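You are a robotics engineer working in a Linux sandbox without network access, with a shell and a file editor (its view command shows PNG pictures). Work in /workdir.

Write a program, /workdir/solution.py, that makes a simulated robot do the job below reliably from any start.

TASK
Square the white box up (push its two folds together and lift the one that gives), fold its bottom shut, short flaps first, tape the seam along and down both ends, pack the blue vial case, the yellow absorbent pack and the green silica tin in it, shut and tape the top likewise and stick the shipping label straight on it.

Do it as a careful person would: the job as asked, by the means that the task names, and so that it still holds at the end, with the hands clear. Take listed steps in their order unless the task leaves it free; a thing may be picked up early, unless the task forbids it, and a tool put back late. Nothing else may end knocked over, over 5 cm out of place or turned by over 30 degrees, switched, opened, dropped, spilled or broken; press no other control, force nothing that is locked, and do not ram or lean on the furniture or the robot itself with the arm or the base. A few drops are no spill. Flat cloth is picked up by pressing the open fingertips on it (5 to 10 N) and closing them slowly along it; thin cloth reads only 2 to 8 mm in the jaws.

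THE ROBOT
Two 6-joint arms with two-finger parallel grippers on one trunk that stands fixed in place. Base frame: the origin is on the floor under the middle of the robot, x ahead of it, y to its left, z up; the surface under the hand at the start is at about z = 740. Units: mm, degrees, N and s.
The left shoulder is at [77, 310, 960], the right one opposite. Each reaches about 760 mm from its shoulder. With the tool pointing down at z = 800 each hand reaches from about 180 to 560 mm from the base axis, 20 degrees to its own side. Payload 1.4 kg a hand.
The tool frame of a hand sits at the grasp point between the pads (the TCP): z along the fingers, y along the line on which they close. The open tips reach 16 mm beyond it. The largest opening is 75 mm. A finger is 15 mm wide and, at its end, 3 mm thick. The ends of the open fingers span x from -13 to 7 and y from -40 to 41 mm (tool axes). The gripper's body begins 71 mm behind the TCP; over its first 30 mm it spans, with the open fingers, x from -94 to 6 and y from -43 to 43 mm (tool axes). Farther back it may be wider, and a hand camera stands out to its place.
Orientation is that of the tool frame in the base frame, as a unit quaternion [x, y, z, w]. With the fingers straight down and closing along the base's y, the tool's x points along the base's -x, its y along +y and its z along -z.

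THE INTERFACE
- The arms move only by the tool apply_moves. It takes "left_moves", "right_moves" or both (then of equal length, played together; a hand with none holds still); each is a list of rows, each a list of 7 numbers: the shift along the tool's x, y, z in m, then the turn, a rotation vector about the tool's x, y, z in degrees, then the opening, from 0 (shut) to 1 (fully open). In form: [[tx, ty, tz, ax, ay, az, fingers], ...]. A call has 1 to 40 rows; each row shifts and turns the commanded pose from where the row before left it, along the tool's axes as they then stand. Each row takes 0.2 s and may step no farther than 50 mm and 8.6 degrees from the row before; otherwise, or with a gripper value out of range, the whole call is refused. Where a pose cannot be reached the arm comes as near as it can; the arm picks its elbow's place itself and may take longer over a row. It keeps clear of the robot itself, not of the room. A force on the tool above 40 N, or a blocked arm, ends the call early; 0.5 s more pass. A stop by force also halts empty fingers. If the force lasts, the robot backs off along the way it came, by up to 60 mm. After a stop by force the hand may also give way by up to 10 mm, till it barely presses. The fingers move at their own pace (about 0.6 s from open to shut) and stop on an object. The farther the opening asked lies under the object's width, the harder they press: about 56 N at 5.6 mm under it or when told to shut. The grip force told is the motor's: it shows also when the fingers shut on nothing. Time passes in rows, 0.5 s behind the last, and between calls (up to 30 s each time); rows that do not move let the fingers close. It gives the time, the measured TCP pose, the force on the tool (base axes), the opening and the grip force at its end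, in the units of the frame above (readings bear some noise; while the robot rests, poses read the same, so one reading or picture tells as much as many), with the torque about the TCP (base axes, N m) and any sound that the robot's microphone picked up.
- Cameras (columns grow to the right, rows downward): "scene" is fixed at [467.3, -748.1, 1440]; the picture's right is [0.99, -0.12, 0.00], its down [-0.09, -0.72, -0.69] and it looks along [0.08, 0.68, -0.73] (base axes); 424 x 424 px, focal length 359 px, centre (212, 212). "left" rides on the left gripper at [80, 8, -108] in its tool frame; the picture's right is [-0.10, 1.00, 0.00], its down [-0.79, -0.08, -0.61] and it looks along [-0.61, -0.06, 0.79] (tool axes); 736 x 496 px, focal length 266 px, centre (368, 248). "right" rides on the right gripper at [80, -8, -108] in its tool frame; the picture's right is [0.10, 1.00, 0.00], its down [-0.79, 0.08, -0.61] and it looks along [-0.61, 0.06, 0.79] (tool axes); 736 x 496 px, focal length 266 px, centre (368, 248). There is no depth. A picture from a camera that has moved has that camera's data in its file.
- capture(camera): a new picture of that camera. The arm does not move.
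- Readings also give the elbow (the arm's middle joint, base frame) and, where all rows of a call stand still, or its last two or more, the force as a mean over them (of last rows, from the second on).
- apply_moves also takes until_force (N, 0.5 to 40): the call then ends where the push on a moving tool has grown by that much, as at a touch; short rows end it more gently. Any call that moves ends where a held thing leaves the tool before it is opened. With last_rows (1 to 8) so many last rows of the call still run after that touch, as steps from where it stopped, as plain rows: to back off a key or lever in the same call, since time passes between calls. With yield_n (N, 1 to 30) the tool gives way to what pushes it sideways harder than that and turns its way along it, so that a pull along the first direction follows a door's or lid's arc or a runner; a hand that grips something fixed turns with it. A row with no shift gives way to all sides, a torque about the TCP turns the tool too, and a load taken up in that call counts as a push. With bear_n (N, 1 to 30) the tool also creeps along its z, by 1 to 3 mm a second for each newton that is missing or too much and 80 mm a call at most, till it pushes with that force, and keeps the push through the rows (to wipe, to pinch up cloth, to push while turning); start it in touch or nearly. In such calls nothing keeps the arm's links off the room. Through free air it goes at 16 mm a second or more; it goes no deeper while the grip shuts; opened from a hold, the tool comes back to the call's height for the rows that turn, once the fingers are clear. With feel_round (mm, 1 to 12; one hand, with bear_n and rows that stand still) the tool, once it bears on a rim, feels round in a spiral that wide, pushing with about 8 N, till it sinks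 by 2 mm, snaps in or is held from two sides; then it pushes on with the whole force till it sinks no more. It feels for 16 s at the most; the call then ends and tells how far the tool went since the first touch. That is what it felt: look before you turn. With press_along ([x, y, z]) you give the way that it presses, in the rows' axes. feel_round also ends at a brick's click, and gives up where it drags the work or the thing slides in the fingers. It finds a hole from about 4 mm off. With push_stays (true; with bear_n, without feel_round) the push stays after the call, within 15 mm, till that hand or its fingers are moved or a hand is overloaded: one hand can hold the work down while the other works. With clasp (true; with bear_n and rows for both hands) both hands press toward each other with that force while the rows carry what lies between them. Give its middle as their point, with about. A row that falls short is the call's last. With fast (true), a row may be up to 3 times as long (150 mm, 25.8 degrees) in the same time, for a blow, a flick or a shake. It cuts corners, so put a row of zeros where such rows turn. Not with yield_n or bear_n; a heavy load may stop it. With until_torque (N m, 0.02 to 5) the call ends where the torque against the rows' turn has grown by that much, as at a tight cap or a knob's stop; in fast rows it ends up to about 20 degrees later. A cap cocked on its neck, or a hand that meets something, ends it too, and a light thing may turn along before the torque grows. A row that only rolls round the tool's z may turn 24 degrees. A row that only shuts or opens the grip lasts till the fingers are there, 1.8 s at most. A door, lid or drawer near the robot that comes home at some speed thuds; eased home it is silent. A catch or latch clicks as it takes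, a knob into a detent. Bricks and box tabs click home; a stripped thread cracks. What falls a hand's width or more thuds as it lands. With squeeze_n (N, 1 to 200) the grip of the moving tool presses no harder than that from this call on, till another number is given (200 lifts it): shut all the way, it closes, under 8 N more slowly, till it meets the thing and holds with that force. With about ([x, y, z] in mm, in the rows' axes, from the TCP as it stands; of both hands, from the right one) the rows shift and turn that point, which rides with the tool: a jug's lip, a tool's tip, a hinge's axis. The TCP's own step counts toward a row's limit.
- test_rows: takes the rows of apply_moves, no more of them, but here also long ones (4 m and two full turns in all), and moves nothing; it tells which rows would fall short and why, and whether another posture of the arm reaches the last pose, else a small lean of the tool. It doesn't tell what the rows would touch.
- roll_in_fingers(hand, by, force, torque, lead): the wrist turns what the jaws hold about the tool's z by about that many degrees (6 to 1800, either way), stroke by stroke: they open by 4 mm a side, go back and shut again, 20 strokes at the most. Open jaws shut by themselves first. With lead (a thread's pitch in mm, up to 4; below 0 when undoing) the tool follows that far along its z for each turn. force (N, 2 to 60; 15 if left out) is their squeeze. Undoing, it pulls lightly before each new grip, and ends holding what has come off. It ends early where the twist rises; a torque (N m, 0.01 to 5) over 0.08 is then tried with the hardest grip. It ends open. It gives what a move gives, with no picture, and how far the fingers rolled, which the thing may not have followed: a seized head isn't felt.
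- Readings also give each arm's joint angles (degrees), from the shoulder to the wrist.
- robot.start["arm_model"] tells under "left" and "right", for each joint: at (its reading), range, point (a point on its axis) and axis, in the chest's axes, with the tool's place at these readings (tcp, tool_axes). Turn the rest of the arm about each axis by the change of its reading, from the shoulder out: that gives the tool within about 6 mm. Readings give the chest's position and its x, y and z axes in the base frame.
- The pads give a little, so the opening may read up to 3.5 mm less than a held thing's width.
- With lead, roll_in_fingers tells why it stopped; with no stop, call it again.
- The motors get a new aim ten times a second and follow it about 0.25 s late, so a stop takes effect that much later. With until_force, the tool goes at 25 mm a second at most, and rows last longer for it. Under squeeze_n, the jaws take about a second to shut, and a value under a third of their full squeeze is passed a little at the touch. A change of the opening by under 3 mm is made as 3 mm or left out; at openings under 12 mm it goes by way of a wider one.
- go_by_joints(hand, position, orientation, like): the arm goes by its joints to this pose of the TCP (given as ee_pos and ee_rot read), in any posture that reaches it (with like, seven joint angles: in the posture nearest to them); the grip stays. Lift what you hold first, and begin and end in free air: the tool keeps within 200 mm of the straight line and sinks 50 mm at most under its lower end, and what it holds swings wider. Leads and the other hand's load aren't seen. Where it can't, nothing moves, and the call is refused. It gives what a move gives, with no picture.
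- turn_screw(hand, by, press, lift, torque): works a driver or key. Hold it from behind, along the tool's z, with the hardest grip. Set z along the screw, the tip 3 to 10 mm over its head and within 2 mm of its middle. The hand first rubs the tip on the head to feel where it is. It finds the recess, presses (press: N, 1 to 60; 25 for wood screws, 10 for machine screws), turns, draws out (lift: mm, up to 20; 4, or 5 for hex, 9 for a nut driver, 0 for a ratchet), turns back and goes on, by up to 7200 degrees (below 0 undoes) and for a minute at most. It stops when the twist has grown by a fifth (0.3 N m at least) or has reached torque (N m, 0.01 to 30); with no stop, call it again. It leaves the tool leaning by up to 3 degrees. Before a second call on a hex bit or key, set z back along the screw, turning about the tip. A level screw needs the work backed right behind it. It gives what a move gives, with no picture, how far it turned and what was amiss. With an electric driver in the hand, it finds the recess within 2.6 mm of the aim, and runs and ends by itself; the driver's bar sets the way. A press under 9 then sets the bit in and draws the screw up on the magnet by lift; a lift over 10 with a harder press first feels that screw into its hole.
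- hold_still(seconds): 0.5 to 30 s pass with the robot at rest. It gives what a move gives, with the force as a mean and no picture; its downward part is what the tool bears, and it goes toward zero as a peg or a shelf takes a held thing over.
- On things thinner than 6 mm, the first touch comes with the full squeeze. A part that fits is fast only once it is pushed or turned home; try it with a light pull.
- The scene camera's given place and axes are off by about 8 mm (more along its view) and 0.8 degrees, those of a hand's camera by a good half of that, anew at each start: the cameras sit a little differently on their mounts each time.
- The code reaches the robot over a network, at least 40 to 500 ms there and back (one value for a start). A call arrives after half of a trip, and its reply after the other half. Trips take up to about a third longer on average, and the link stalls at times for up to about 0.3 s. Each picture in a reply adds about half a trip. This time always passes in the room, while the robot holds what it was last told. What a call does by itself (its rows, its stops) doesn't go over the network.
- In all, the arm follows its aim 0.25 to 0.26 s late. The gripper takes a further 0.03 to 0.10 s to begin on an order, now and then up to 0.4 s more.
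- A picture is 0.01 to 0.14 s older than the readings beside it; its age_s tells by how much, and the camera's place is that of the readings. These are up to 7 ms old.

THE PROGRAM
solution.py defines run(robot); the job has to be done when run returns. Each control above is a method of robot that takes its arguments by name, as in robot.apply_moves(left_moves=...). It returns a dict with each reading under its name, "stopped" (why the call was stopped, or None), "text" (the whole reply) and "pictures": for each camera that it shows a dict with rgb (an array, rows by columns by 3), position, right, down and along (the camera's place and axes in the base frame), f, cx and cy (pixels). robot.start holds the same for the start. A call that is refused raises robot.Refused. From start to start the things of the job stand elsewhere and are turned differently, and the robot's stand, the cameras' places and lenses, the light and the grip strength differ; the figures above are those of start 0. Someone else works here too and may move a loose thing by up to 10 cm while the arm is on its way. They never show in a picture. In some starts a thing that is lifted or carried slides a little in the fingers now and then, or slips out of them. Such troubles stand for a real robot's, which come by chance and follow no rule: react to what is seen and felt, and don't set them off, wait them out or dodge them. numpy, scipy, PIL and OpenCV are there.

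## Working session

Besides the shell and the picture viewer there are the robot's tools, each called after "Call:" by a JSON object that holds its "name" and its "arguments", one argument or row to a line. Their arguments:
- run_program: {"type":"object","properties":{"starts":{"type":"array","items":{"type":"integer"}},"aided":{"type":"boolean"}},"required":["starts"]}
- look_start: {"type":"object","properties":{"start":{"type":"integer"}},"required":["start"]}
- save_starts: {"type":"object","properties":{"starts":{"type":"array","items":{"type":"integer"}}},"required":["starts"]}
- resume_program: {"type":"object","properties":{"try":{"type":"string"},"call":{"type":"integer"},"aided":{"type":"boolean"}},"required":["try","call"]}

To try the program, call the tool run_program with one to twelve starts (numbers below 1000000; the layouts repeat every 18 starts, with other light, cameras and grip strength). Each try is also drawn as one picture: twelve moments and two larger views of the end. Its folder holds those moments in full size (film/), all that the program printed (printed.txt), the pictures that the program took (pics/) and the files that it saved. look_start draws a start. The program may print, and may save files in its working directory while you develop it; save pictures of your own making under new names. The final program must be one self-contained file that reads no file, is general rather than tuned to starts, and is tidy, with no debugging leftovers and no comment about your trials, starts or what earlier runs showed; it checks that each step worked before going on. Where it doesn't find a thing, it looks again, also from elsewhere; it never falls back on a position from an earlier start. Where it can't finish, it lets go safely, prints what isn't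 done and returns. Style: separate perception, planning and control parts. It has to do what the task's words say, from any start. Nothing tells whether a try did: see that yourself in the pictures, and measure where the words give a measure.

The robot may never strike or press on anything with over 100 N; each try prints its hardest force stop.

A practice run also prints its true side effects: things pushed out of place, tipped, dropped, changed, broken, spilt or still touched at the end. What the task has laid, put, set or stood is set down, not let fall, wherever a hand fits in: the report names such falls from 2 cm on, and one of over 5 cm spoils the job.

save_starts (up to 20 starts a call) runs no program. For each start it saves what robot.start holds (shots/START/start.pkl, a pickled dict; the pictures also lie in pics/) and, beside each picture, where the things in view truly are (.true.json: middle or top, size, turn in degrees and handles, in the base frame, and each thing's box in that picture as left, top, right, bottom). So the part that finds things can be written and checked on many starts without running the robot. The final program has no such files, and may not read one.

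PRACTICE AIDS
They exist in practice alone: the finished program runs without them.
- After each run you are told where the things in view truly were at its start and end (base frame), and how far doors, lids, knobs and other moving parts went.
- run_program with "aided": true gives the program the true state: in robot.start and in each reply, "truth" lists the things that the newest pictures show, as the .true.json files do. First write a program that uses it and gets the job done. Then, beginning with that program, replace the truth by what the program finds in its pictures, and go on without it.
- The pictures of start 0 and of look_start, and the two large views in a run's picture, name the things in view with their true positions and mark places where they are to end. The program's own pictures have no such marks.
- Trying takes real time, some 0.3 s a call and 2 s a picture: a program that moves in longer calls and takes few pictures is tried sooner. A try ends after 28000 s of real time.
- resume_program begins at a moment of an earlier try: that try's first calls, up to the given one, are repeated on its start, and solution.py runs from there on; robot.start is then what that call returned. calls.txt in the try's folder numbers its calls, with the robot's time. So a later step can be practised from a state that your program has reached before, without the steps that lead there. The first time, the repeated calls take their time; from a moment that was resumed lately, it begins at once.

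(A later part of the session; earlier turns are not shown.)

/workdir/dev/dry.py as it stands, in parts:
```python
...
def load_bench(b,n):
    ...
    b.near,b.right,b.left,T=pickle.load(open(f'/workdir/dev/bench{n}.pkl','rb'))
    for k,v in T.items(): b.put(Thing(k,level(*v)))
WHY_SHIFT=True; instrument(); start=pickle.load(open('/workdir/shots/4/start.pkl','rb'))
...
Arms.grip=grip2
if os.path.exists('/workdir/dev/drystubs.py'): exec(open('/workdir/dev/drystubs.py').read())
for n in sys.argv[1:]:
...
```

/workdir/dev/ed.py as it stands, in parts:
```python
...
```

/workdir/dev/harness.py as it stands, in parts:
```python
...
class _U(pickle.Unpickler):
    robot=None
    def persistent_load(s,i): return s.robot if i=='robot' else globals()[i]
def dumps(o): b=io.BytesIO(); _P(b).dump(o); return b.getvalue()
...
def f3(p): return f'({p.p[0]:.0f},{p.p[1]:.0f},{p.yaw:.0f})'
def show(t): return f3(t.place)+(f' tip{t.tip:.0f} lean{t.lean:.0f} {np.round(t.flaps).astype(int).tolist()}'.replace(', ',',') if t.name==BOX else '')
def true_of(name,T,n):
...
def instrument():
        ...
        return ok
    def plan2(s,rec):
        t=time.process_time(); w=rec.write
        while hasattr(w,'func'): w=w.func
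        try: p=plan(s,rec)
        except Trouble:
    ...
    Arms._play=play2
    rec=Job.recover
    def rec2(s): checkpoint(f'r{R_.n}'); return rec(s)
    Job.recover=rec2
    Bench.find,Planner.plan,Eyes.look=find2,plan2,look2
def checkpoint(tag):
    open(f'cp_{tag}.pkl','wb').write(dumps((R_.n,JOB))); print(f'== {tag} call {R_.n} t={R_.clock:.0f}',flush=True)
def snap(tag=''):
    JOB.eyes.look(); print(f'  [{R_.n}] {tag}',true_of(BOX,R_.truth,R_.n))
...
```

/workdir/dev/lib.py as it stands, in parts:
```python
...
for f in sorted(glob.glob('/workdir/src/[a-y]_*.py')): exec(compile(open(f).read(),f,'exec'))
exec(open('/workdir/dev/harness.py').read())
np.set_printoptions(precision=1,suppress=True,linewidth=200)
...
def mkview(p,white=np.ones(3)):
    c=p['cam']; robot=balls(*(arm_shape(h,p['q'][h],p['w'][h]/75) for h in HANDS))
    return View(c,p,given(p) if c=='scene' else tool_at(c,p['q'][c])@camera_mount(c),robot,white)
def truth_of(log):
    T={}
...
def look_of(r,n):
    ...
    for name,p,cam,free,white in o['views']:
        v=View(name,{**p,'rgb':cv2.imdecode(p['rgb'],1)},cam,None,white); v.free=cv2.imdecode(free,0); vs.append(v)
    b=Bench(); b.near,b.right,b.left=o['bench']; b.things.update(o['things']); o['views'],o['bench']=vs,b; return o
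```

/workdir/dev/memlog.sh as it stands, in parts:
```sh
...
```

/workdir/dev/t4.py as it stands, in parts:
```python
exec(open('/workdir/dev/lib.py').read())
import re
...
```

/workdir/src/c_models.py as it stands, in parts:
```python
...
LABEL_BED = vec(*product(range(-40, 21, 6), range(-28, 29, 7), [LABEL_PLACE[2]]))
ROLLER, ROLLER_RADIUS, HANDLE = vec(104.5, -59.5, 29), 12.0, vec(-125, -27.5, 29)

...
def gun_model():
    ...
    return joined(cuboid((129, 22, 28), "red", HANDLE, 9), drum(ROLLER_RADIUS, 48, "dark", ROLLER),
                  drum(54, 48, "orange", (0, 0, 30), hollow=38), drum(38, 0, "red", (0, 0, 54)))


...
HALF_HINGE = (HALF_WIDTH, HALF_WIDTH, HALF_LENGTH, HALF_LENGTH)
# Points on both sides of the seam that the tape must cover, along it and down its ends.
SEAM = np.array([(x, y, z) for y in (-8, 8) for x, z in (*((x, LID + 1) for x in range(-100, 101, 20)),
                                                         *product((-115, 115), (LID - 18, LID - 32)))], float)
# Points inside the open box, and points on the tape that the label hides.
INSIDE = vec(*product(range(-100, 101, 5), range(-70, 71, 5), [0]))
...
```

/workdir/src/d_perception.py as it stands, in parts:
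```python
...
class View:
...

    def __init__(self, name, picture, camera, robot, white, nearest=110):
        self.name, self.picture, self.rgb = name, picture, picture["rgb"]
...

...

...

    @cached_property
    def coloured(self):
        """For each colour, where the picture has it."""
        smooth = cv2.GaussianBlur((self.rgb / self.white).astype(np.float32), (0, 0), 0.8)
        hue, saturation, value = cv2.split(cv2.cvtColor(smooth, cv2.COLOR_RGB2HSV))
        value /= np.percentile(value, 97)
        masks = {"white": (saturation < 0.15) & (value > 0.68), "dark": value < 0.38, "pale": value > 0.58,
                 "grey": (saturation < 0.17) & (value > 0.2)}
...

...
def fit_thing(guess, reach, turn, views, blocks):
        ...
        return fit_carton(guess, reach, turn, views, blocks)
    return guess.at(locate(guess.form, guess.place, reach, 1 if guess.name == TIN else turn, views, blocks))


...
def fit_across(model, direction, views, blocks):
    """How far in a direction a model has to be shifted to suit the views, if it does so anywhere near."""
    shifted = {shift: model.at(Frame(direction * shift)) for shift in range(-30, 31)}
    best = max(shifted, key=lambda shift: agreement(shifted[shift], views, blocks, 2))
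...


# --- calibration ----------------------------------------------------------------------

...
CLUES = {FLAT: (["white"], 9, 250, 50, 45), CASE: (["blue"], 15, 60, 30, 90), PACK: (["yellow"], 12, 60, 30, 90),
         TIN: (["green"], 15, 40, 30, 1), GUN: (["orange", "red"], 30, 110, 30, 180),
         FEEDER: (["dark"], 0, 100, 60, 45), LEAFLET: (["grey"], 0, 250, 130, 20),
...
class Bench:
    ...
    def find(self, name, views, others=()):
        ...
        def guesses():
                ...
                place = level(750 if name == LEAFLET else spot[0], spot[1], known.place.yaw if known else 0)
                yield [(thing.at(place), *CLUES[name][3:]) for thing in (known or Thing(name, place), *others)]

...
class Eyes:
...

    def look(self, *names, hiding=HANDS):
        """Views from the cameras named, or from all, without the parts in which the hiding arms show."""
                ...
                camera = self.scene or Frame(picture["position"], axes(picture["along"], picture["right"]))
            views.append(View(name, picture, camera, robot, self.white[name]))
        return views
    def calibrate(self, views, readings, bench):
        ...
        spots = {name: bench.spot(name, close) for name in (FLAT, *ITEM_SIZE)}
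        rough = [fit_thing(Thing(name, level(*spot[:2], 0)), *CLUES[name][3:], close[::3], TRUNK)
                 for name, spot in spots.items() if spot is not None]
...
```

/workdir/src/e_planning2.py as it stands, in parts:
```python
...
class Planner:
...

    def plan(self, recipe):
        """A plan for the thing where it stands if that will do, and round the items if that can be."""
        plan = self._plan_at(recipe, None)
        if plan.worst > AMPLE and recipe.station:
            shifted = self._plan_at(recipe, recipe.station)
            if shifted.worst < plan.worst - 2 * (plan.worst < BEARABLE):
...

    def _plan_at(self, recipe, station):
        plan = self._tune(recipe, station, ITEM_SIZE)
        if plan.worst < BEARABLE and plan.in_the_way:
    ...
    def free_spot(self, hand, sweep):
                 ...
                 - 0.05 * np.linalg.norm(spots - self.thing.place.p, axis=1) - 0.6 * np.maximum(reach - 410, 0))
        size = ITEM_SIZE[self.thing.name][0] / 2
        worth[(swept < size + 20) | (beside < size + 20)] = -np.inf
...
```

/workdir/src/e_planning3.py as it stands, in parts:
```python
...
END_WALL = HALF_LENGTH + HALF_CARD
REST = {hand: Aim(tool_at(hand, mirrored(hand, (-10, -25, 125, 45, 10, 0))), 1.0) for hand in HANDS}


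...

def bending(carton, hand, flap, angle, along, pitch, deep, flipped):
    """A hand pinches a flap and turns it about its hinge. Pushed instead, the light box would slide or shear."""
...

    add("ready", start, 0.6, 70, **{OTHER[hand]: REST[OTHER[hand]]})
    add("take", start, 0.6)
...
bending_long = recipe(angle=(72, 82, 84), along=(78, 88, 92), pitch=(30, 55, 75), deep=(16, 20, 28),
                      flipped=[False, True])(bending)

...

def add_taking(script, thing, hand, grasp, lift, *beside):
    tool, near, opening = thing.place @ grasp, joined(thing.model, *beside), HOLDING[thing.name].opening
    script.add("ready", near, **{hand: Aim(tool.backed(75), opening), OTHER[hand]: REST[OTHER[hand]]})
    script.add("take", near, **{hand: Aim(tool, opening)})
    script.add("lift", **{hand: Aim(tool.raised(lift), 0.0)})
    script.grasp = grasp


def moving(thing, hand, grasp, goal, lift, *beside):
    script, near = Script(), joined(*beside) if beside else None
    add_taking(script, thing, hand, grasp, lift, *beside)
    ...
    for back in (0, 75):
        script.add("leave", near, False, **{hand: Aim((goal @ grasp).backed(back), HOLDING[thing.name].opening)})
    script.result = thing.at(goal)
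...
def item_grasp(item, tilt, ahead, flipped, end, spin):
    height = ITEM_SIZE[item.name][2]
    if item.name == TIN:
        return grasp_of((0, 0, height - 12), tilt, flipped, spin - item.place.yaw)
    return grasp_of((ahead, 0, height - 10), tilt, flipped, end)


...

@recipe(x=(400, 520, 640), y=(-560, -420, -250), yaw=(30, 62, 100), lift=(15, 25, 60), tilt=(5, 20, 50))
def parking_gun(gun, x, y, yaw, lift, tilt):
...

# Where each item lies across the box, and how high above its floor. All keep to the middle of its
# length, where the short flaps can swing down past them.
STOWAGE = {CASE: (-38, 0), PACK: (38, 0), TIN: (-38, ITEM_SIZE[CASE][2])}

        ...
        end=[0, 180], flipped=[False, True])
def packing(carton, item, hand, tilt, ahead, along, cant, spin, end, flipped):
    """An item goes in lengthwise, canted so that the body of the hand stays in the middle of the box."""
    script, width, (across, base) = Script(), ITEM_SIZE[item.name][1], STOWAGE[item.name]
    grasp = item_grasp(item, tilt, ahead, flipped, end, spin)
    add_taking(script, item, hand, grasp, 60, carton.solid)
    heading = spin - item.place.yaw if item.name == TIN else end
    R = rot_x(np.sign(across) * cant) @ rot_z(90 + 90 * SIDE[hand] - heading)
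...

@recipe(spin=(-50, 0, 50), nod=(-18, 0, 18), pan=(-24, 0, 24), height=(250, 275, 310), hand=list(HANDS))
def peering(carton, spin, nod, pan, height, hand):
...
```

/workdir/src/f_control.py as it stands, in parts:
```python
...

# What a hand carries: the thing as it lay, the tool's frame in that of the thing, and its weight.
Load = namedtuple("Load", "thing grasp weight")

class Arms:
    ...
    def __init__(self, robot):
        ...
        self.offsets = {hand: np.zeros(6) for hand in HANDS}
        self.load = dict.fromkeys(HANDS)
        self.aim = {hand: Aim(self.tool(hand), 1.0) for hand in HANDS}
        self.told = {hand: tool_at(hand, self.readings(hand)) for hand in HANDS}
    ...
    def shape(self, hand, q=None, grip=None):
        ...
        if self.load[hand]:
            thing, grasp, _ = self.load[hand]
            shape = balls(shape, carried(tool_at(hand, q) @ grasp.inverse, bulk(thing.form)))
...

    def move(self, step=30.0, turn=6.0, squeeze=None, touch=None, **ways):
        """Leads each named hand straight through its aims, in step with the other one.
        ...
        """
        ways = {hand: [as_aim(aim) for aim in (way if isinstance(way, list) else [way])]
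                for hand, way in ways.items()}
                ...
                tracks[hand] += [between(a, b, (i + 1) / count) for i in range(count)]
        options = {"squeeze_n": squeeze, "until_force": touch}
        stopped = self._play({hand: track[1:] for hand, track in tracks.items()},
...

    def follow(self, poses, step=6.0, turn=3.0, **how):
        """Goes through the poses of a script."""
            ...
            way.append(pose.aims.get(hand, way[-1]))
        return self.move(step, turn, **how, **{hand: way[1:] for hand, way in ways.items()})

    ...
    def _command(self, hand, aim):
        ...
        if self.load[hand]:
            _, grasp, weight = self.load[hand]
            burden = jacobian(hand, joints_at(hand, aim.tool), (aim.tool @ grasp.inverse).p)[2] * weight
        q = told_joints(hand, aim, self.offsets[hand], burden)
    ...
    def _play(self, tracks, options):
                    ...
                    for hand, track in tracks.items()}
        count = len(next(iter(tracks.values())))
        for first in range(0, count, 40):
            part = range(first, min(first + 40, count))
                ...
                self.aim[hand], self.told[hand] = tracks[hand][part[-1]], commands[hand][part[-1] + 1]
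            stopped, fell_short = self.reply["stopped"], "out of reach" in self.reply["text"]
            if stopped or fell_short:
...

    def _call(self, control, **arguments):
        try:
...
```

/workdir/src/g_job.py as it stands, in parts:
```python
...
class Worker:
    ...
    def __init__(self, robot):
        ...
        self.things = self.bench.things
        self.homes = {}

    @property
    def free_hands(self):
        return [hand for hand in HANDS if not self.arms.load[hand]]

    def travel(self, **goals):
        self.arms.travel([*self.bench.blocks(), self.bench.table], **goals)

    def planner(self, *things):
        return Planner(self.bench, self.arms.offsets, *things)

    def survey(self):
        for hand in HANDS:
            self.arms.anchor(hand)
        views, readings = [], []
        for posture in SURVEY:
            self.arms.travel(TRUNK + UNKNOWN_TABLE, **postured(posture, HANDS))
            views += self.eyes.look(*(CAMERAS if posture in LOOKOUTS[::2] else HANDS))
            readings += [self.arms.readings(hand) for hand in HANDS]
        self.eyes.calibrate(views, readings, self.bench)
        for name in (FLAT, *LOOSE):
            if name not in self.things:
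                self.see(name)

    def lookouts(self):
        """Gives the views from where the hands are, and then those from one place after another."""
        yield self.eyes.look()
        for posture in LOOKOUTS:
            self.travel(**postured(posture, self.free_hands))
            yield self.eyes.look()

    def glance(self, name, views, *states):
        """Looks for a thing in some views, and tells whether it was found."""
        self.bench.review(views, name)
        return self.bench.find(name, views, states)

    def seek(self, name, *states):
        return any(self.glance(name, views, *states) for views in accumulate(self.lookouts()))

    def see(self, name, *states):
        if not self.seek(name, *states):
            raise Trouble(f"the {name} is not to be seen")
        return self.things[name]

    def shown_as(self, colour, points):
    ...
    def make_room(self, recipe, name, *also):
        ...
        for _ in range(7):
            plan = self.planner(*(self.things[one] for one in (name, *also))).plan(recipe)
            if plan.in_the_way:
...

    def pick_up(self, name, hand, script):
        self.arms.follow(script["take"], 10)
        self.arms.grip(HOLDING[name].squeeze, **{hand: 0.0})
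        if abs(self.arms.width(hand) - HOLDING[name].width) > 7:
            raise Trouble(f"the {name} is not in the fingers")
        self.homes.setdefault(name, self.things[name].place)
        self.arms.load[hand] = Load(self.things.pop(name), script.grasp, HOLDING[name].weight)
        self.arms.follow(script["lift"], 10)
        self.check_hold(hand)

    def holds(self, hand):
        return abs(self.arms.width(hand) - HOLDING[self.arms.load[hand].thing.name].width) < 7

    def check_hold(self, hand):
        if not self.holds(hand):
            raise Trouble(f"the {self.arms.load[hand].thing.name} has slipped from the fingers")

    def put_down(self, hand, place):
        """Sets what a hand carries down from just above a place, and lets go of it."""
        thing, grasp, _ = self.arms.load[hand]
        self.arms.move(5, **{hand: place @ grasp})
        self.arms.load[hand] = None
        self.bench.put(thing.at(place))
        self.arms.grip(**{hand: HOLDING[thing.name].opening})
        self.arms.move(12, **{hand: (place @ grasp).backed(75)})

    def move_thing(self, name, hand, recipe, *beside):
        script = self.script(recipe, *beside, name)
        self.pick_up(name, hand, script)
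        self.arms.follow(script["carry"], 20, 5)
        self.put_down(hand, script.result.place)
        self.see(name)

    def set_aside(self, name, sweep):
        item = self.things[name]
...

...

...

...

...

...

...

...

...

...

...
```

View /workdir/v/a.png

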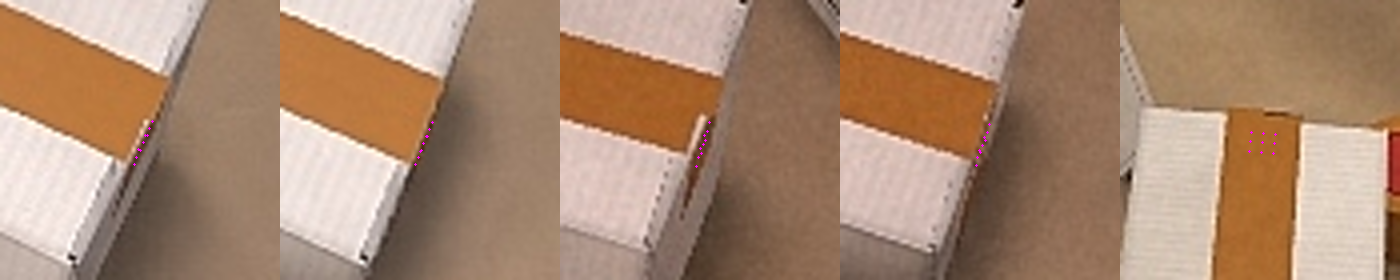

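```bash
cd /workdir && export OMP_NUM_THREADS=1 && cat > dev/t.py <<'E'
from ed import *
# items on their side
sub('c_models','''    @cached_property
    def model(self):
        return self.form.at(self.place)

    def at(self, place):
        return replace(self, place=place)
''','''    @property
    def holding(self):
        return HOLDING[self.name]

    @property
    def is_round(self):
        return False

    @cached_property
    def model(self):
        return self.form.at(self.place)

    def at(self, place):
        return replace(self, place=place)


@dataclass(frozen=True)
class Item(Thing):
    """One of the things to be packed. After a fall it may lie on its side."""
    on_side: bool = False

    @property
    def size(self):
        return ITEM_SIZE[self.name][[0, 2, 1] if self.on_side else [0, 1, 2]]

    @property
    def form(self):
        middle = UP * ITEM_SIZE[self.name][2] / 2
        return MODELS[self.name].at(placing(middle, UP * self.size[2] / 2, rot_x(90 * self.on_side)))

    @property
    def holding(self):
        return HOLDING[self.name]._replace(width=self.size[1])

    @property
    def is_round(self):
        return self.name == TIN and not self.on_side


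def thing_at(name, place):
    return (Item if name in ITEM_SIZE else Thing)(name, place)
''')
cut('c_models','# Points on both sides of the seam','# Points inside the open','''# Points that the tape must cover, on both sides of the seam and down the end at which it is cut.
SEAM = vec(*product(range(-100, 101, 20), (-8, 8), [LID + 1]))
TAIL = vec(*product([HALF_LENGTH + 3], (-8, 0, 8), (LID - 16, LID - 24, LID - 32)))
''')
sub('d_perception','1 if guess.name == TIN else turn','1 if guess.is_round else turn')
sub('d_perception','TIN: (["green"], 15, 40, 30, 1), GUN','TIN: (["green"], 15, 40, 30, 90), GUN')
sub('d_perception','(known or Thing(name, place), *others)','(known or thing_at(name, place), *others)')
sub('d_perception','fit_thing(Thing(name, level(*spot[:2], 0))','fit_thing(thing_at(name, level(*spot[:2], 0))')
sub('d_perception','''    shifted = {shift: model.at(Frame(direction * shift)) for shift in range(-30, 31)}''','''    shifted = {shift: model.at(Frame(direction * shift)) for shift in range(-22, 23)}''')
sub('d_perception','''# --- calibration ---''','''def slide_in_jaws(model, point, tool, views):
    """How far a point of a held thing has slid from where its model has it; None if the thing is not found."""
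    jaws = tool @ Frame(ZERO, rot_x(90))
    form = model.at(jaws.inverse)
    found = locate(form, jaws, 30, 12, views)
    if support(form.at(found), views)[0] < LIKELY:
        return None
    return np.linalg.norm(found @ jaws.inverse @ point - point)


# --- calibration ---''')
sub('d_perception','''    def look(self, *names, hiding=HANDS):''','''    def look(self, *names, hiding=HANDS, nearest=110):''')
sub('d_perception','robot, self.white[name]))','robot, self.white[name], nearest))')
sub('d_perception','def __init__(self, name, picture, camera, robot, white, nearest=110):','def __init__(self, name, picture, camera, robot, white, nearest):')
# planner
sub('e_planning2','''    def plan(self, recipe):
        """A plan for the thing where it stands if that will do, and round the items if that can be."""
        plan = self._plan_at(recipe, None)
        if plan.worst > AMPLE and recipe.station:
            shifted = self._plan_at(recipe, recipe.station)''','''    def plan(self, recipe, movable=()):
        """A plan for the thing where it stands if that will do, and round the movable items if that can be."""
        plan = self._plan_at(recipe, None, movable)
        if plan.worst > AMPLE and recipe.station:
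            shifted = self._plan_at(recipe, recipe.station, movable)''')
sub('e_planning2','''    def _plan_at(self, recipe, station):
        plan = self._tune(recipe, station, ITEM_SIZE)''','''    def _plan_at(self, recipe, station, movable):
        plan = self._tune(recipe, station, movable)''')
sub('e_planning2','size = ITEM_SIZE[self.thing.name][0] / 2','size = self.thing.size[0] / 2')
# recipes
cut('e_planning3','def add_taking','def moving','''def add_taking(script, thing, hand, grasp, lift, *beside):
    tool, near, opening = thing.place @ grasp, joined(thing.model, *beside), thing.holding.opening
    script.add("ready", near, **{hand: Aim(tool.backed(75), opening), OTHER[hand]: REST[OTHER[hand]]})
    script.add("near", **{hand: Aim(tool.backed(45), opening)})
    script.add("take", near, **{hand: Aim(tool, opening)})
    script.add("lift", **{hand: Aim(tool.raised(lift), 0.0)})
    script.grasp = grasp


''')
sub('e_planning3','backed(back), HOLDING[thing.name].opening)})','backed(back), thing.holding.opening)})')
sub('e_planning3','''    height = ITEM_SIZE[item.name][2]
    if item.name == TIN:
        return grasp_of((0, 0, height - 12), tilt, flipped, spin - item.place.yaw)
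    return grasp_of((ahead, 0, height - 10), tilt, flipped, end)
''','''    if item.name == TIN:
        return grasp_of((0, 0, item.size[2] - 12), tilt, flipped, spin - item.place.yaw if item.is_round else end)
    return grasp_of((ahead, 0, item.size[2] - 10), tilt, flipped, end)
''')
sub('e_planning3','''@recipe(x=(400, 520, 640), y=(-560''','''@recipe(toward=(-70, 0, 70), tilt=(10, 25, 38), roll=(-100, 0, 100), heading=(-70, 0, 70), distance=(60, 100, 130))
def drawing_in(item, hand, toward, tilt, roll, heading, distance):
    """A fingertip on top of an item that cannot be gripped where it lies slides it toward the arm."""
    x, y, _ = item.place.p - arm_base(hand)
    script, outward = Script(), bearing(y, x)
    R, drag = leaning(outward + toward, tilt, outward + toward + roll), rot_z(outward + heading) @ -X

    def add(name, share, height, force=0, pull=0, **other):
        script.result = item.at(item.place.shifted(drag * distance * share))
        aim = touch(Frame(), script.result.place.p - 8 * drag + UP * (item.size[2] + height), R, -UP, force)
        script.add(name, script.result.model, **{hand: aim._replace(push=aim.push + drag * pull)}, **other)

    add("ready", 0, 45, **{OTHER[hand]: REST[OTHER[hand]]})
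    for share, height, force, pull in ((0, 0, 0, 0), (0, 0, 6, 0), (0.3, 0, 6, 3), (0.65, 0, 6, 3), (1, 0, 6, 3),
                                       (1, 0, 0, 0), (1, 45, 0, 0)):
        add("draw", share, height, force, pull)
    return script


@recipe(x=(400, 520, 640), y=(-560''')
sub('e_planning3','''# Where each item lies across the box, and how high above its floor. All keep to the middle of its
# length, where the short flaps can swing down past them.
STOWAGE = {CASE: (-38, 0), PACK: (38, 0), TIN: (-38, ITEM_SIZE[CASE][2])}''','''# Where each item lies across the box; the tin lies on the case. All keep to the middle of its
# length, where the short flaps can swing down past them.
STOWAGE = {CASE: -38, PACK: 38, TIN: -38}''')
sub('e_planning3','def packing(carton, item, hand, tilt','def packing(carton, item, hand, base, tilt')
sub('e_planning3','script, width, (across, base) = Script(), ITEM_SIZE[item.name][1], STOWAGE[item.name]','script, width, across = Script(), item.size[1], STOWAGE[item.name]')
sub('e_planning3','heading = spin - item.place.yaw if item.name == TIN else end','heading = spin - item.place.yaw if item.is_round else end')
# control
sub('f_control','''        self.load = dict.fromkeys(HANDS)
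''','''        self.load, self.heard = dict.fromkeys(HANDS), ""
''')
sub('f_control','''Load = namedtuple("Load", "thing grasp weight")''','''Load = namedtuple("Load", "thing grasp")''')
sub('f_control','''the thing as it lay, the tool's frame in that of the thing, and its weight.''','''the thing as it lay, and the tool's frame in that of the thing.''')
sub('f_control','thing, grasp, _ = self.load[hand]','thing, grasp = self.load[hand]')
sub('f_control','''            _, grasp, weight = self.load[hand]
            burden = jacobian(hand, joints_at(hand, aim.tool), (aim.tool @ grasp.inverse).p)[2] * weight''','''            thing, grasp = self.load[hand]
            burden = jacobian(hand, joints_at(hand, aim.tool), (aim.tool @ grasp.inverse).p)[2] * thing.holding.weight''')
cut('f_control','    def move(self','        ways = {hand: [as_aim','''    def move(self, step=30.0, turn=6.0, squeeze=None, **ways):
        """Leads each named hand straight through its aims, in step with the other one."""
''')
cut('f_control','        options = {"squeeze_n"','    def follow','''        self._play({hand: track[1:] for hand, track in tracks.items()}, {"squeeze_n": squeeze} if squeeze else {})

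''')
sub('f_control','def follow(self, poses, step=6.0, turn=3.0, **how):','def follow(self, poses, step=6.0, turn=3.0, squeeze=None):')
sub('f_control','        return self.move(step, turn, **how, **{hand: way[1:] for hand, way in ways.items()})','        self.move(step, turn, squeeze, **{hand: way[1:] for hand, way in ways.items()})')
sub('f_control','''        count = len(next(iter(tracks.values())))
''','''        count, self.heard = len(next(iter(tracks.values()))), ""
''')
cut('f_control','            stopped, fell_short =','    def _call','''            self.heard += str(self.reply.get("heard") or "")
            stopped = self.reply["stopped"]
            if stopped or "out of reach" in self.reply["text"]:
                self.relax(*tracks)
                raise Trouble(f"a move was stopped: {stopped}" if stopped else "an arm fell short of its aim")

''')
# job
sub('g_job','''        self.homes = {}
''','''        self.homes = {}
        self.movable = set(ITEM_SIZE)
''')
sub('g_job','for one in (name, *also))).plan(recipe)','for one in (name, *also))).plan(recipe, self.movable)')
cut('g_job','    def pick_up','    def move_thing','''    def pick_up(self, name, hand, script):
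        thing = self.things[name]
        self.arms.follow(script["near"], 10)
        if self.bench.find(name, self.eyes.look(hand, "scene")) and has_moved(thing, self.things[name]):
            raise Trouble(f"the {name} has been moved")
        self.arms.follow(script["take"], 10)
        self.arms.grip(thing.holding.squeeze, **{hand: 0.0})
        if not self.grips(hand, thing):
            raise Trouble(f"the {name} is not in the fingers")
        self.homes.setdefault(name, thing.place)
        self.arms.load[hand] = Load(thing, script.grasp)
        del self.things[name]
        self.arms.follow(script["lift"], 10)
        self.check_hold(hand)

    def grips(self, hand, thing):
        return abs(self.arms.width(hand) - thing.holding.width) < 7

    def check_hold(self, hand):
        thing = self.arms.load[hand].thing
        if not self.grips(hand, thing):
            raise Trouble(f"the {thing.name} has slipped from the fingers")

    def put_down(self, hand, place):
        """Sets what a hand carries down from just above a place, and lets go of it."""
        thing, grasp = self.arms.load[hand]
        self.arms.move(5, **{hand: place @ grasp})
        self.arms.load[hand] = None
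        self.bench.put(thing.at(place))
        self.arms.grip(**{hand: thing.holding.opening})
        self.arms.move(12, **{hand: (place @ grasp).backed(75)})

''')
cut('g_job','    def set_aside','    def put_back','''    def set_aside(self, name, sweep):
        """Moves an item out of the way of a sweep, or at least to where it can be gripped."""
        item, hand = self.things[name], nearer_hand(self.things[name])
        self.movable.discard(name)
        try:
            self.move_thing(name, hand, setting_aside.given(hand=hand, spot=self.planner(item).free_spot(hand, sweep)))
        except NoRoom:
            script = self.script(drawing_in.given(hand=nearer_hand(self.things[name])), name)
            self.bench.put(script.result)
            self.arms.follow(script["draw"], 5)
            self.see(name)
        finally:
            self.movable.add(name)

''')
sub('g_job','''        thing, grasp, _ = self.arms.load[hand]
        self.travel(**{**REST''','''        thing, grasp = self.arms.load[hand]
        self.travel(**{**REST''')
sub('g_job','if self.arms.load[hand] and not self.holds(hand):','if self.arms.load[hand] and not self.grips(hand, self.arms.load[hand].thing):')
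sub('g_job','''    return distance > by or angle > turned_by''','''    return distance > by or not before.is_round and angle > turned_by''')
sub('g_job','self.packed = set()','self.packed = {}')
sub('g_job','''        for name in set(ITEM_SIZE) - set(self.things) - self.packed:
            if self.seek(name) and BOX in self.things and self.box.surrounds(self.things[name]):
                del self.things[name]''','''        for name in set(ITEM_SIZE) - set(self.things) - set(self.packed):
            if self.seek(name, Item(name, Frame(), on_side=True)) and BOX in self.things:
                if self.box.surrounds(self.things[name]):
                    self.packed[name] = self.things.pop(name)''')
sub('g_job','''        if self.shown_as("orange", self.see(BOX).frame @ SEAM) < 0.85:''','''        box = self.see(BOX).frame
        if self.shown_as("orange", box @ SEAM) < 0.8 or self.shown_as("orange", box @ TAIL) < 0.3:''')
cut('g_job','    def tape(self)','            if name == "swap"','''    def true_grasp(self):
        """The grasp of the gun, corrected across the seam by how the left hand's camera sees its tape."""
        gun, grasp = self.arms.load["right"]
        tool = self.arms.tool("right")
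        held = tool @ grasp.inverse
        slide = slide_in_jaws(gun.form.at(held), held @ ROLL_FACE, tool, self.eyes.look("right", hiding=["right"], nearest=30))
        if slide is None or slide > 13:
            raise Trouble("the tape gun has slid in the fingers")
        view = self.eyes.look("left", hiding=["left"])
        self.check_box(view + self.eyes.look("scene"))
        held = self.arms.aim["right"].tool @ grasp.inverse
        off = fit_across(LOOSE_TAPE.at(held), held.R[:, 2], view, self.box.model.blocks)
        if off is None:
            raise Trouble("the tape is not to be seen in the gun")
        return grasp.shifted(-off * UP)

    def tape(self):
        gun, grasp = self.arms.load["right"]
        recipe = taping.given(**self.planner(self.box, gun).plan(taping.given(grasp=grasp).here()).values)
        self.travel(**recipe(self.box, gun, grasp=grasp)["ready"][0].aims)
        self.check_hold("right")
        grasp = self.true_grasp()
        for name, poses in recipe(self.box, gun, grasp=grasp).items():
''')
sub('g_job','''"brace", "leave") else 4)
''','''"brace", "leave") else 4)
            if name == "wall" and "rip" not in self.arms.heard:
                raise Trouble("the tape has not taken hold on the end wall")
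''')
sub('c_models','ROLLER, ROLLER_RADIUS, HANDLE = vec(104.5, -59.5, 29), 12.0, vec(-125, -27.5, 29)','ROLLER, ROLLER_RADIUS, HANDLE, ROLL_FACE = vec(104.5, -59.5, 29), 12.0, vec(-125, -27.5, 29), vec(0, 0, 54)')
sub('c_models','drum(38, 0, "red", (0, 0, 54))','drum(38, 0, "red", ROLL_FACE)')
cut('g_job','    def carry_in','        item, hand = self','''    def prepare_packing(self, name):
        """An item that cannot be gripped in a way that suits the box is first laid elsewhere."""
        base = self.packed[CASE].size[2] if name == TIN else 0
        for _ in range(3):
            try:
                return self.prepare(packing.given(hand=nearer_hand(self.things[name]), base=base), BOX, name)
            except NoRoom:
                self.set_aside(name, bulk(self.box.model))
        raise NoRoom(f"there is no room to pack the {name}")

    def carry_in(self, name):
        recipe = self.prepare_packing(name)
''')
sub('g_job','''        self.arms.load[hand] = None
        self.arms.grip(**{hand: script["leave"]''','''        self.arms.load[hand], self.packed[name] = None, item
        self.arms.grip(**{hand: script["leave"]''')
sub('g_job','''            raise Trouble(f"the {name} is not to be seen in the box")
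        self.packed.add(name)''','''            self.packed.pop(name, None)
            raise Trouble(f"the {name} is not to be seen in the box")
        self.packed.setdefault(name, Item(name, self.box.place))''')
sub('g_job','Load(Thing(LABEL, feeder), script.grasp, 0)','Load(Thing(LABEL, feeder), script.grasp)')
import re
h=open('/workdir/dev/harness.py').read()
h=h.replace('def plan2(s,rec):','def plan2(s,rec,*mv):').replace('try: p=plan(s,rec)','try: p=plan(s,rec,*mv)')
h=h.replace("return s.robot if i=='robot' else globals()[i]","return s.robot if i=='robot' else thing_at if i=='Thing' else (lambda *a:Load(*a[:2])) if i=='Load' else globals()[i]")
h=h.replace("    job=JOB\n","    job=JOB\n    JOB.__dict__.setdefault('movable',set(ITEM_SIZE))\n    if isinstance(JOB.packed,set): JOB.packed={k:Item(k,Frame()) for k in JOB.packed}\n")
h=h.replace("def show(t): return f3(t.place)+","def show(t): return f3(t.place)+' SIDE'*getattr(t,'on_side',0)+")
h=h.replace("    rec=Job.recover\n","""    rec=Job.recover
    def logged(name):
        f=globals()[name]
        def g(*a): r=f(*a); print(f'  [{R_.n}]',name,r); return r
        globals()[name]=g
    logged('slide_in_jaws'); logged('fit_across')
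""")
open('/workdir/dev/harness.py','w').write(h)
l=open('/workdir/dev/lib.py').read().replace("cam,None,white); v.free","cam,None,white,110); v.free").replace("robot,white)\ndef truth","robot,white,110)\ndef truth"); open('/workdir/dev/lib.py','w').write(l)
E
PYTHONPATH=dev python dev/t.py; cat dev/drystubs.py; grep -n "HOLDING\|ITEM_SIZE" src/g_job.py src/e_planning*.py
```

```text
rf=Route.find
def rf2(s,*a,**k):
    t=time.process_time()
    try: w=rf(s,*a,**k)
    except Trouble: print('   ROUTE FAIL',s.hand,s.ends,s.margin); raise
    if time.process_time()-t>3: print(f'   route {s.hand} {time.process_time()-t:.0f}s',len(w),s.ends)
    return w
Route.find=rf2
Bench.find=lambda s,name,*a: name in s.things
fit_across=lambda *a:3
share_coloured=lambda p,c,*a:0 if c=='pale' or len(p)==len(UNDER_LABEL) else 1
def lf(s):
    recipe=s.prepare(opening.given(height=UPPER_LAYER),FLAT); sc=recipe(s.things[FLAT]); s.arms.follow(sc['sound']+sc['take']+sc['lift'],4); s.things.pop(FLAT); return sc
Job.lift_fold=lf
src/g_job.py:24:        self.movable = set(ITEM_SIZE)
src/g_job.py:242:        for name in set(ITEM_SIZE) - set(self.things) - set(self.packed):
src/e_planning3.py:457:    script, label, opening = Script(), feeder.place @ Frame(LABEL_PLACE), HOLDING[LABEL].opening
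```

```bash
cd /workdir && export OMP_NUM_THREADS=1 && cat > dev/t.py <<'E'
from ed import *
sub('g_job','''        if not self.seek(name, *states):
            raise''','''        if not self.seek(name, *states):
            if name in ITEM_SIZE:
                self.things.pop(name, None)
            raise''')
open('/workdir/dev/drystubs.py','a').write('''slide_in_jaws=lambda *a:0
_pl=Arms._play
def _pl2(s,*a): _pl(s,*a); s.heard='rip'
Arms._play=_pl2
''')
E
PYTHONPATH=dev python dev/t.py; (python dev/dry.py r091_start5 r091_start2 > /tmp/d1.txt 2>&1 &  python dev/dry.py r091_start7 14 > /tmp/d2.txt 2>&1; wait); grep -h "START\|DONE\|BROKE\|FAIL\|route\|taping\|folding\|labell\|Error" /tmp/d1.txt /tmp/d2.txt | cut -c1-150
```

```text
START r091_start5
 folding_short  w1.5 0s  
 folding_short  w1.5 0s  
 taping ->(461,-214,130) w1.3 12s [' tin'] 
 taping ->(460,-218,130) w1.4 6s  
 taping  w1.4 0s  
 FAIL bending (460,-218,130) arms@take1=11
BROKE r091_start5 lan = self.planner(*(self.things[one] for one in (name, *also))).plan(recipe, self.movable)
START r091_start2
 folding_short  w0.7 0s  
 folding_short  w0.7 0s  
 taping ->(461,-214,130) w1.3 18s [' tin'] 
 taping ->(460,-218,130) w1.4 6s  
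 taping  w1.4 0s  
 FAIL bending (460,-218,130) arms@take1=11
BROKE r091_start2 lan = self.planner(*(self.things[one] for one in (name, *also))).plan(recipe, self.movable)
START r091_start7
 folding_short  w1.5 0s  
 folding_short  w1.5 0s  
 taping ->(461,-214,130) w1.3 6s  
 taping  w1.3 0s  
 FAIL bending (461,-214,130) fing1@bend6=5 arms@take1=10
BROKE r091_start7 lan = self.planner(*(self.things[one] for one in (name, *also))).plan(recipe, self.movable)
START 14
BROKE 14 nd, sweep)))
AttributeError: 'Thing' object has no attribute 'size'
```

```bash
cd /workdir && export OMP_NUM_THREADS=1 && cat > dev/t.py <<'E'
from ed import *
sub('e_planning3','''REST = {hand: Aim(tool_at(hand, mirrored(hand, (-10, -25, 125, 45, 10, 0))), 1.0) for hand in HANDS}
''','''

def resting(hand, outward=0.0):
    return Aim(tool_at(hand, mirrored(hand, (outward - 10, -25, 125, 45, 10, 0))), 1.0)


REST = {hand: resting(hand) for hand in HANDS}
''')
sub('e_planning3','def bending(carton, hand, flap, angle, along, pitch, deep, flipped):','def bending(carton, hand, flap, angle, along, pitch, deep, flipped, outward=0.0):')
sub('e_planning3','add("ready", start, 0.6, 70, **{OTHER[hand]: REST[OTHER[hand]]})','add("ready", start, 0.6, 70, **{OTHER[hand]: resting(OTHER[hand], outward)})')
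sub('e_planning3','''                      flipped=[False, True])(bending)''','''                      outward=(0, 25, 50), flipped=[False, True])(bending)''')
E
PYTHONPATH=dev python dev/t.py; sed -i 's/b.put(Thing(k,level/b.put(thing_at(k,level/' dev/dry.py; (python dev/dry.py r091_start5 r091_start2 > /tmp/d1.txt 2>&1 &  python dev/dry.py r091_start7 14 > /tmp/d2.txt 2>&1; wait); grep -h "START\|DONE\|BROKE\|FAIL\|route\|Error\|->\|=[5-9]" /tmp/d1.txt /tmp/d2.txt | grep -v "^   here"| cut -c1-130
```

```text
START r091_start5
 opening ->(450,-10,17) w3.3 7s  xtures/0@then26=3
 standing_up ->(546,-31,90) w2.3 7s  
 taping ->(461,-214,130) w1.3 12s [' tin'] 
 taping ->(460,-218,130) w1.4 5s  
 laying_down ->(490,1,90) w2.9 4s  
 standing_up ->(546,-32,89) w1.5 6s  
 packing ->(406,81,125) w1.1 2s  
 folding_short ->(425,-10,90) w0.3 1s  
 taping ->(489,-188,133) w3.6 5s  xtures/0@finish24=4
 returning_gun ->(480,-40,120) w0.0 1s  
DONE r091_start5 276 896 82
START r091_start2
 standing_up ->(533,-113,105) w3.8 17s  fing1@take2=4 marg2@ready0=3 fing2@take2=4
 taping ->(461,-214,130) w1.3 18s [' tin'] 
 taping ->(460,-218,130) w1.4 6s  
 laying_down ->(490,1,90) w2.9 4s  
 standing_up ->(546,-32,89) w1.5 5s  
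 FAIL packing (426,62,117) feeder/0@take2=9
 packing ->(433,137,125) w1.3 1s  
 packing ->(420,-0,90) w1.2 1s  
 taping ->(489,-188,133) w3.6 5s  xtures/0@finish24=4
DONE r091_start2 291 915 104
START r091_start7
 opening ->(479,-81,5) w2.9 19s [' tin'] 
 opening ->(491,-78,2) w2.9 5s  
 standing_up ->(546,-31,90) w2.3 5s  
 taping ->(461,-214,130) w1.3 5s  
 laying_down ->(484,-15,89) w2.9 5s  
 standing_up ->(546,-32,89) w1.5 7s  
 packing  w6.3 2s  feeder/0@take2=6
 packing ->(431,58,125) w1.2 3s  
 folding_short ->(425,-10,90) w0.3 1s  
 taping ->(489,-188,133) w3.6 5s  xtures/0@finish24=4
 returning_gun ->(480,-40,120) w0.0 0s  
DONE r091_start7 276 892 88
START 14
 opening ->(486,-195,3) w3.4 10s  marg2@then26=3
 standing_up ->(534,-170,101) w5.0 22s [' tin'] fing1@take2=4 marg2@ready0=5 fing2@take2=4
 standing_up ->(510,-33,92) w4.4 11s  fing1@take2=4 fing2@take2=4 xtures/0@take1=4
 taping ->(461,-214,130) w1.3 5s  
 laying_down ->(423,-26,87) w3.5 8s  marg1@turn9=3 xtures/0@then13=3
 standing_up ->(545,-31,90) w1.8 6s  
 FAIL packing (396,-20,125) feeder/0@take2=10
 packing ->(395,-16,125) w1.3 3s  
 folding_short ->(425,-18,88) w0.1 1s  
 taping ->(489,-188,133) w3.6 6s  xtures/0@finish24=4
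DONE 14 282 911 129
```

```bash
cd /workdir && export OMP_NUM_THREADS=1 && python dev/mk.py 6 7 -s 091_start9/r344; (pgrep -f memlog.sh | xargs -r kill)
```

```text
091_start9 ['== r344 call 344']
```

Call:
{"name": "resume_program", "arguments": {
  "try": "091_start9",
  "call": 344,
  "aided": true
}}

```text
start 9: the program ran to its end; ended at 835 s after 35 calls; force stops 0; side effects: parcel front top is still touched; picture: runs/094_start9/film.png
truly, at the start (base frame, mm): white box middle [469.0, -30.0, 742.0], turned -100.0 degrees; blue vial case middle [522.0, 163.0, 759.0], turned -77.0 degrees; white box inside top [425.0, -23.0, 818.0], turned -100.0 degrees; yellow absorbent pack middle [420.0, 164.0, 755.0], turned -8.0 degrees; green silica tin middle [500.0, -321.0, 758.0], turned -121.0 degrees; shipping label middle [586.0, 293.0, 815.0], turned -76.0 degrees; white box back bottom flap middle [356.0, -163.0, 751.0], turned to 0.0 degrees (shut 90.0, open 0.0); white box front bottom flap middle [382.0, -15.0, 742.0], turned to 0.0 degrees (shut 90.0, open 0.0); white box back wall middle [444.0, -178.0, 751.0], turned to 178.0 degrees (shut 90.0, open 0.0); white box left bottom flap middle [392.0, 19.0, 748.0], turned to 0.0 degrees (shut 90.0, open 0.0); white box left wall middle [475.0, 4.0, 748.0], turned to 2.0 degrees (shut 90.0, open 0.0); white box back top flap middle [531.0, -193.0, 751.0], turned to 0.0 degrees (shut 90.0, open 0.0); white box front top flap middle [557.0, -46.0, 742.0], turned to 0.0 degrees (shut 90.0, open 0.0); white box left top flap middle [559.0, -10.0, 748.0], turned to 0.0 degrees (shut 90.0, open 0.0)
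truly, at the end (base frame, mm): white box middle [464.0, 7.0, 792.0], turned -86.0 degrees; blue vial case middle [420.0, 1.0, 766.0], turned -86.0 degrees; white box inside top [388.0, 1.0, 748.0], turned -86.0 degrees; yellow absorbent pack middle [418.0, 460.0, 755.0], turned -9.0 degrees; green silica tin middle [363.0, -451.0, 758.0], turned -148.0 degrees; shipping label middle [586.0, 293.0, 815.0], turned -76.0 degrees; white box front top flap middle [464.0, 6.0, 881.0], turned to 0.4 degrees (shut 90.0, open 0.0); white box back top flap middle [312.0, -10.0, 881.0], turned to 1.3 degrees (shut 90.0, open 0.0); white box right top flap middle [397.0, -113.0, 877.0], turned to 0.7 degrees (shut 90.0, open 0.0); white box left top flap middle [379.0, 111.0, 877.0], turned to -1.5 degrees (shut 90.0, open 0.0); white box back wall middle [311.0, -10.0, 792.0], turned to 92.0 degrees (shut 90.0, open 0.0); white box left wall middle [379.0, 110.0, 792.0], turned to 88.0 degrees (shut 90.0, open 0.0); white box right wall middle [397.0, -113.0, 792.0], turned to 88.0 degrees (shut 90.0, open 0.0); white box front bottom flap middle [426.0, 4.0, 742.0], turned to 90.2 degrees (shut 90.0, open 0.0); white box back bottom flap middle [350.0, -7.0, 742.0], turned to 90.2 degrees (shut 90.0, open 0.0); white box left bottom flap middle [383.0, 72.0, 746.0], turned to 89.9 degrees (shut 90.0, open 0.0)
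truly, parts that move: white box back bottom flap turns from 90 (shut) to 0 (open) degrees: 0 at the start, -1.5 to 90.4 on the way, 90.2 at the end; white box front bottom flap turns from 90 (shut) to 0 (open) degrees: 0 at the start, -1.3 to 90.4 on the way, 90.2 at the end; white box back wall turns from 90 (shut) to 0 (open) degrees: 178 at the start, 67.2 to 178 on the way, 92 at the end; white box left bottom flap turns from 90 (shut) to 0 (open) degrees: 0 at the start, -1.2 to 153.6 on the way, 89.9 at the end; white box left wall turns from 90 (shut) to 0 (open) degrees: 2 at the start, 2 to 112.8 on the way, 88 at the end; white box back top flap turns from 90 (shut) to 0 (open) degrees: 0 at the start, 0 to 6.5 on the way, 1.3 at the end; white box front top flap turns from 90 (shut) to 0 (open) degrees: 0 at the start, -5.2 to 10.4 on the way, 0.4 at the end; white box left top flap turns from 90 (shut) to 0 (open) degrees: 0 at the start, -1.5 to 0.3 on the way, -1.5 at the end
[344]  FAIL packing (446,98,70) marg1@lift3=16 body1@lower7=13 feeder/0@take2=16
[344]  FAIL setting_aside (618,161,-79) marg1@lift3=7 feeder/0@take2=22
[379] END cpu 21
```

```bash
cd /workdir && cut -c1-200 runs/094_start9/log.txt; grep "set_aside\|prepare" runs/094_start9/moves.txt | tail -8 | cut -c1-260; cat runs/094_start9/calls.txt | tail -8 | cut -c1-150
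```

```text
== 6 call 344 t=0
   pack the blue vial case
 FAIL packing (446,98,70) marg1@lift3=16 body1@lower7=13 feeder/0@take2=16
 FAIL setting_aside (618,161,-79) marg1@lift3=7 feeder/0@take2=22
 drawing_in  w1.5 1s  
  [348] l case (619,158,-80) T (603,169,-78) z759 0s
  [354] l case (532,150,-81) T (515,160,-79) z759 0s
 packing  w0.2 0s  
  [358] l case (527,148,-80) T (515,160,-79) z759 0s
  [362] l case (528,147,-80) T (515,160,-79) z759 0s
  [369] box (399,-12,94) tip0 lean0 [0,0,0,0] T (388,-6,95) z792 tip0 wall88 fb90 bb90 rb90 1s
 peering  w0.2 0s  
  [377] box (396,-8,94) tip0 lean0 [0,0,0,0] T (388,-3,95) z792 tip0 wall88 fb90 bb90 rb90 1s
== 7 call 379 t=835
END cpu 21
345 prepare 9r | l at [630 160 826] off [-1.7 2.7 3.3] 0d ask [0 0 0] push [2 -1 -4] F [-1 0 1] w 0.0 | r at [319 -222 984] off [-1. -1.7 2.1] 1d ask [0 0 0] push [4 2 -7] F [2 2 2] w 75.1
349 prepare 1r | l at [631 157 826] off [-2. 2.6 0.5] 0d ask [0 0 0] push [0 0 -1] F [3 0 0] w 0.0 | r at [319 -222 984] off [-1. -1.7 2.1] 1d ask [0 0 0] push [4 2 -7] F [0 1 2] w 75.1
351 set_aside 44r | l at [530 151 823] off [0.7 3.3 -0.8] 0d ask [0 0 0] push [-1 0 1] F [3 0 -1] w 0.0
355 prepare 12r | l at [532 147 827] off [-0. 5. 1.6] 0d ask [0 0 0] push [-1 0 -1] F [-6 1 0] w 74.9 | r at [319 -222 984] off [-1.4 -1.7 1.5] 1d ask [0 0 0] push [4 2 -6] F [0 0 0] w 75.1
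359 prepare 1r | l at [528 146 827] off [-0.7 3. -0.4] 0d ask [0 0 0] push [0 0 1] F [5 -1 0] w 74.9 | r at [319 -222 984] off [-1.4 -1.7 1.5] 1d ask [0 0 0] push [4 2 -6] F [0 1 0] w 75.1
374 prepare 18r | l at [319 222 984] off [0.4 4.6 -0. ] 0d ask [0 0 0] push [2 -1 -3] F [2 0 0] w 75.1 | r at [398 -2 921] off [1.1 -2.2 3.4] 1d ask [0 0 0] push [-1 6 -5] F [-3 -2 1] w 75.1
378 prepare 1r | l at [319 222 984] off [0.1 4.7 -0.7] 0d ask [0 0 0] push [1 -1 -2] F [2 0 1] w 75.1 | r at [394 2 921] off [3. -0.9 3.2] 1d ask [0 0 0] push [-1 5 -4] F [4 0 1] w 75.1
372 824.9 s apply_moves
373 828.9 s apply_moves
374 833.1 s apply_moves
375 833.1 s capture
376 833.2 s capture
377 833.3 s capture
378 834.9 s apply_moves
379 834.9 s capture
```

View /workdir/runs/094_start9/film.png

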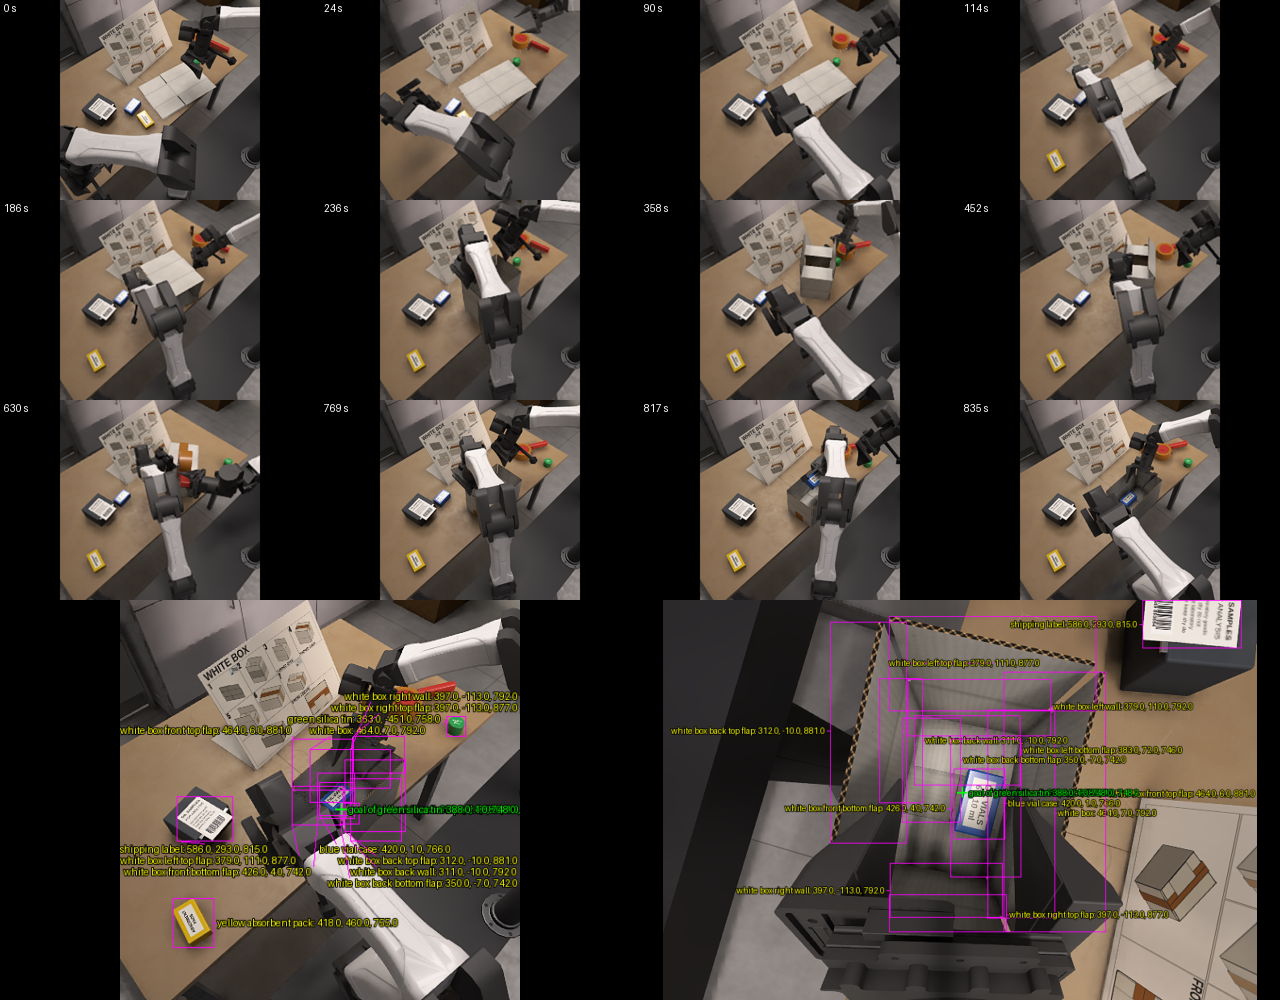

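```bash
cd /workdir && export OMP_NUM_THREADS=1 && sed -i 's/height=(250, 275, 310), hand=list/height=(285, 305, 335), hand=list/' src/e_planning3.py && cat > dev/x1.py <<'E'
J=JOB; A=J.arms
J.travel(**REST)
def tipover(name,hand,grasp,R,h):
    it=J.things[name]
    @recipe()
    def tk(it):
        s=Script(); add_taking(s,it,hand,grasp,50); return s
    s=J.script(tk,name); J.pick_up(name,hand,s)
    c=UP*it.size[2]/2; goal=it.place@placing(c,UP*h,R)
    A.move(8,4,**{hand:(goal@grasp).raised(40)}); A.move(5,**{hand:goal@grasp}); A.load[hand]=None
    A.grip(**{hand:1.0}); A.move(8,**{hand:(goal@grasp).backed(60)}); J.bench.put(it); J.travel(**REST); del J.things[name]
t=J.things[TIN]; sp=-25-t.place.yaw
tipover(TIN,'right',grasp_of((0,0,18),42,False,sp),rot_z(sp)@rot_y(62)@rot_z(-sp),30)
try: tipover(PACK,'left',grasp_of((0,0,24),10,False,0),rot_x(-66),48)
except Trouble as e: print('T',e)
J.recover()
E
python dev/mk.py 7 9 -s 094_start9/7 -x dev/x1.py
```

```text
094_start9 ['== 7 call 379']
```

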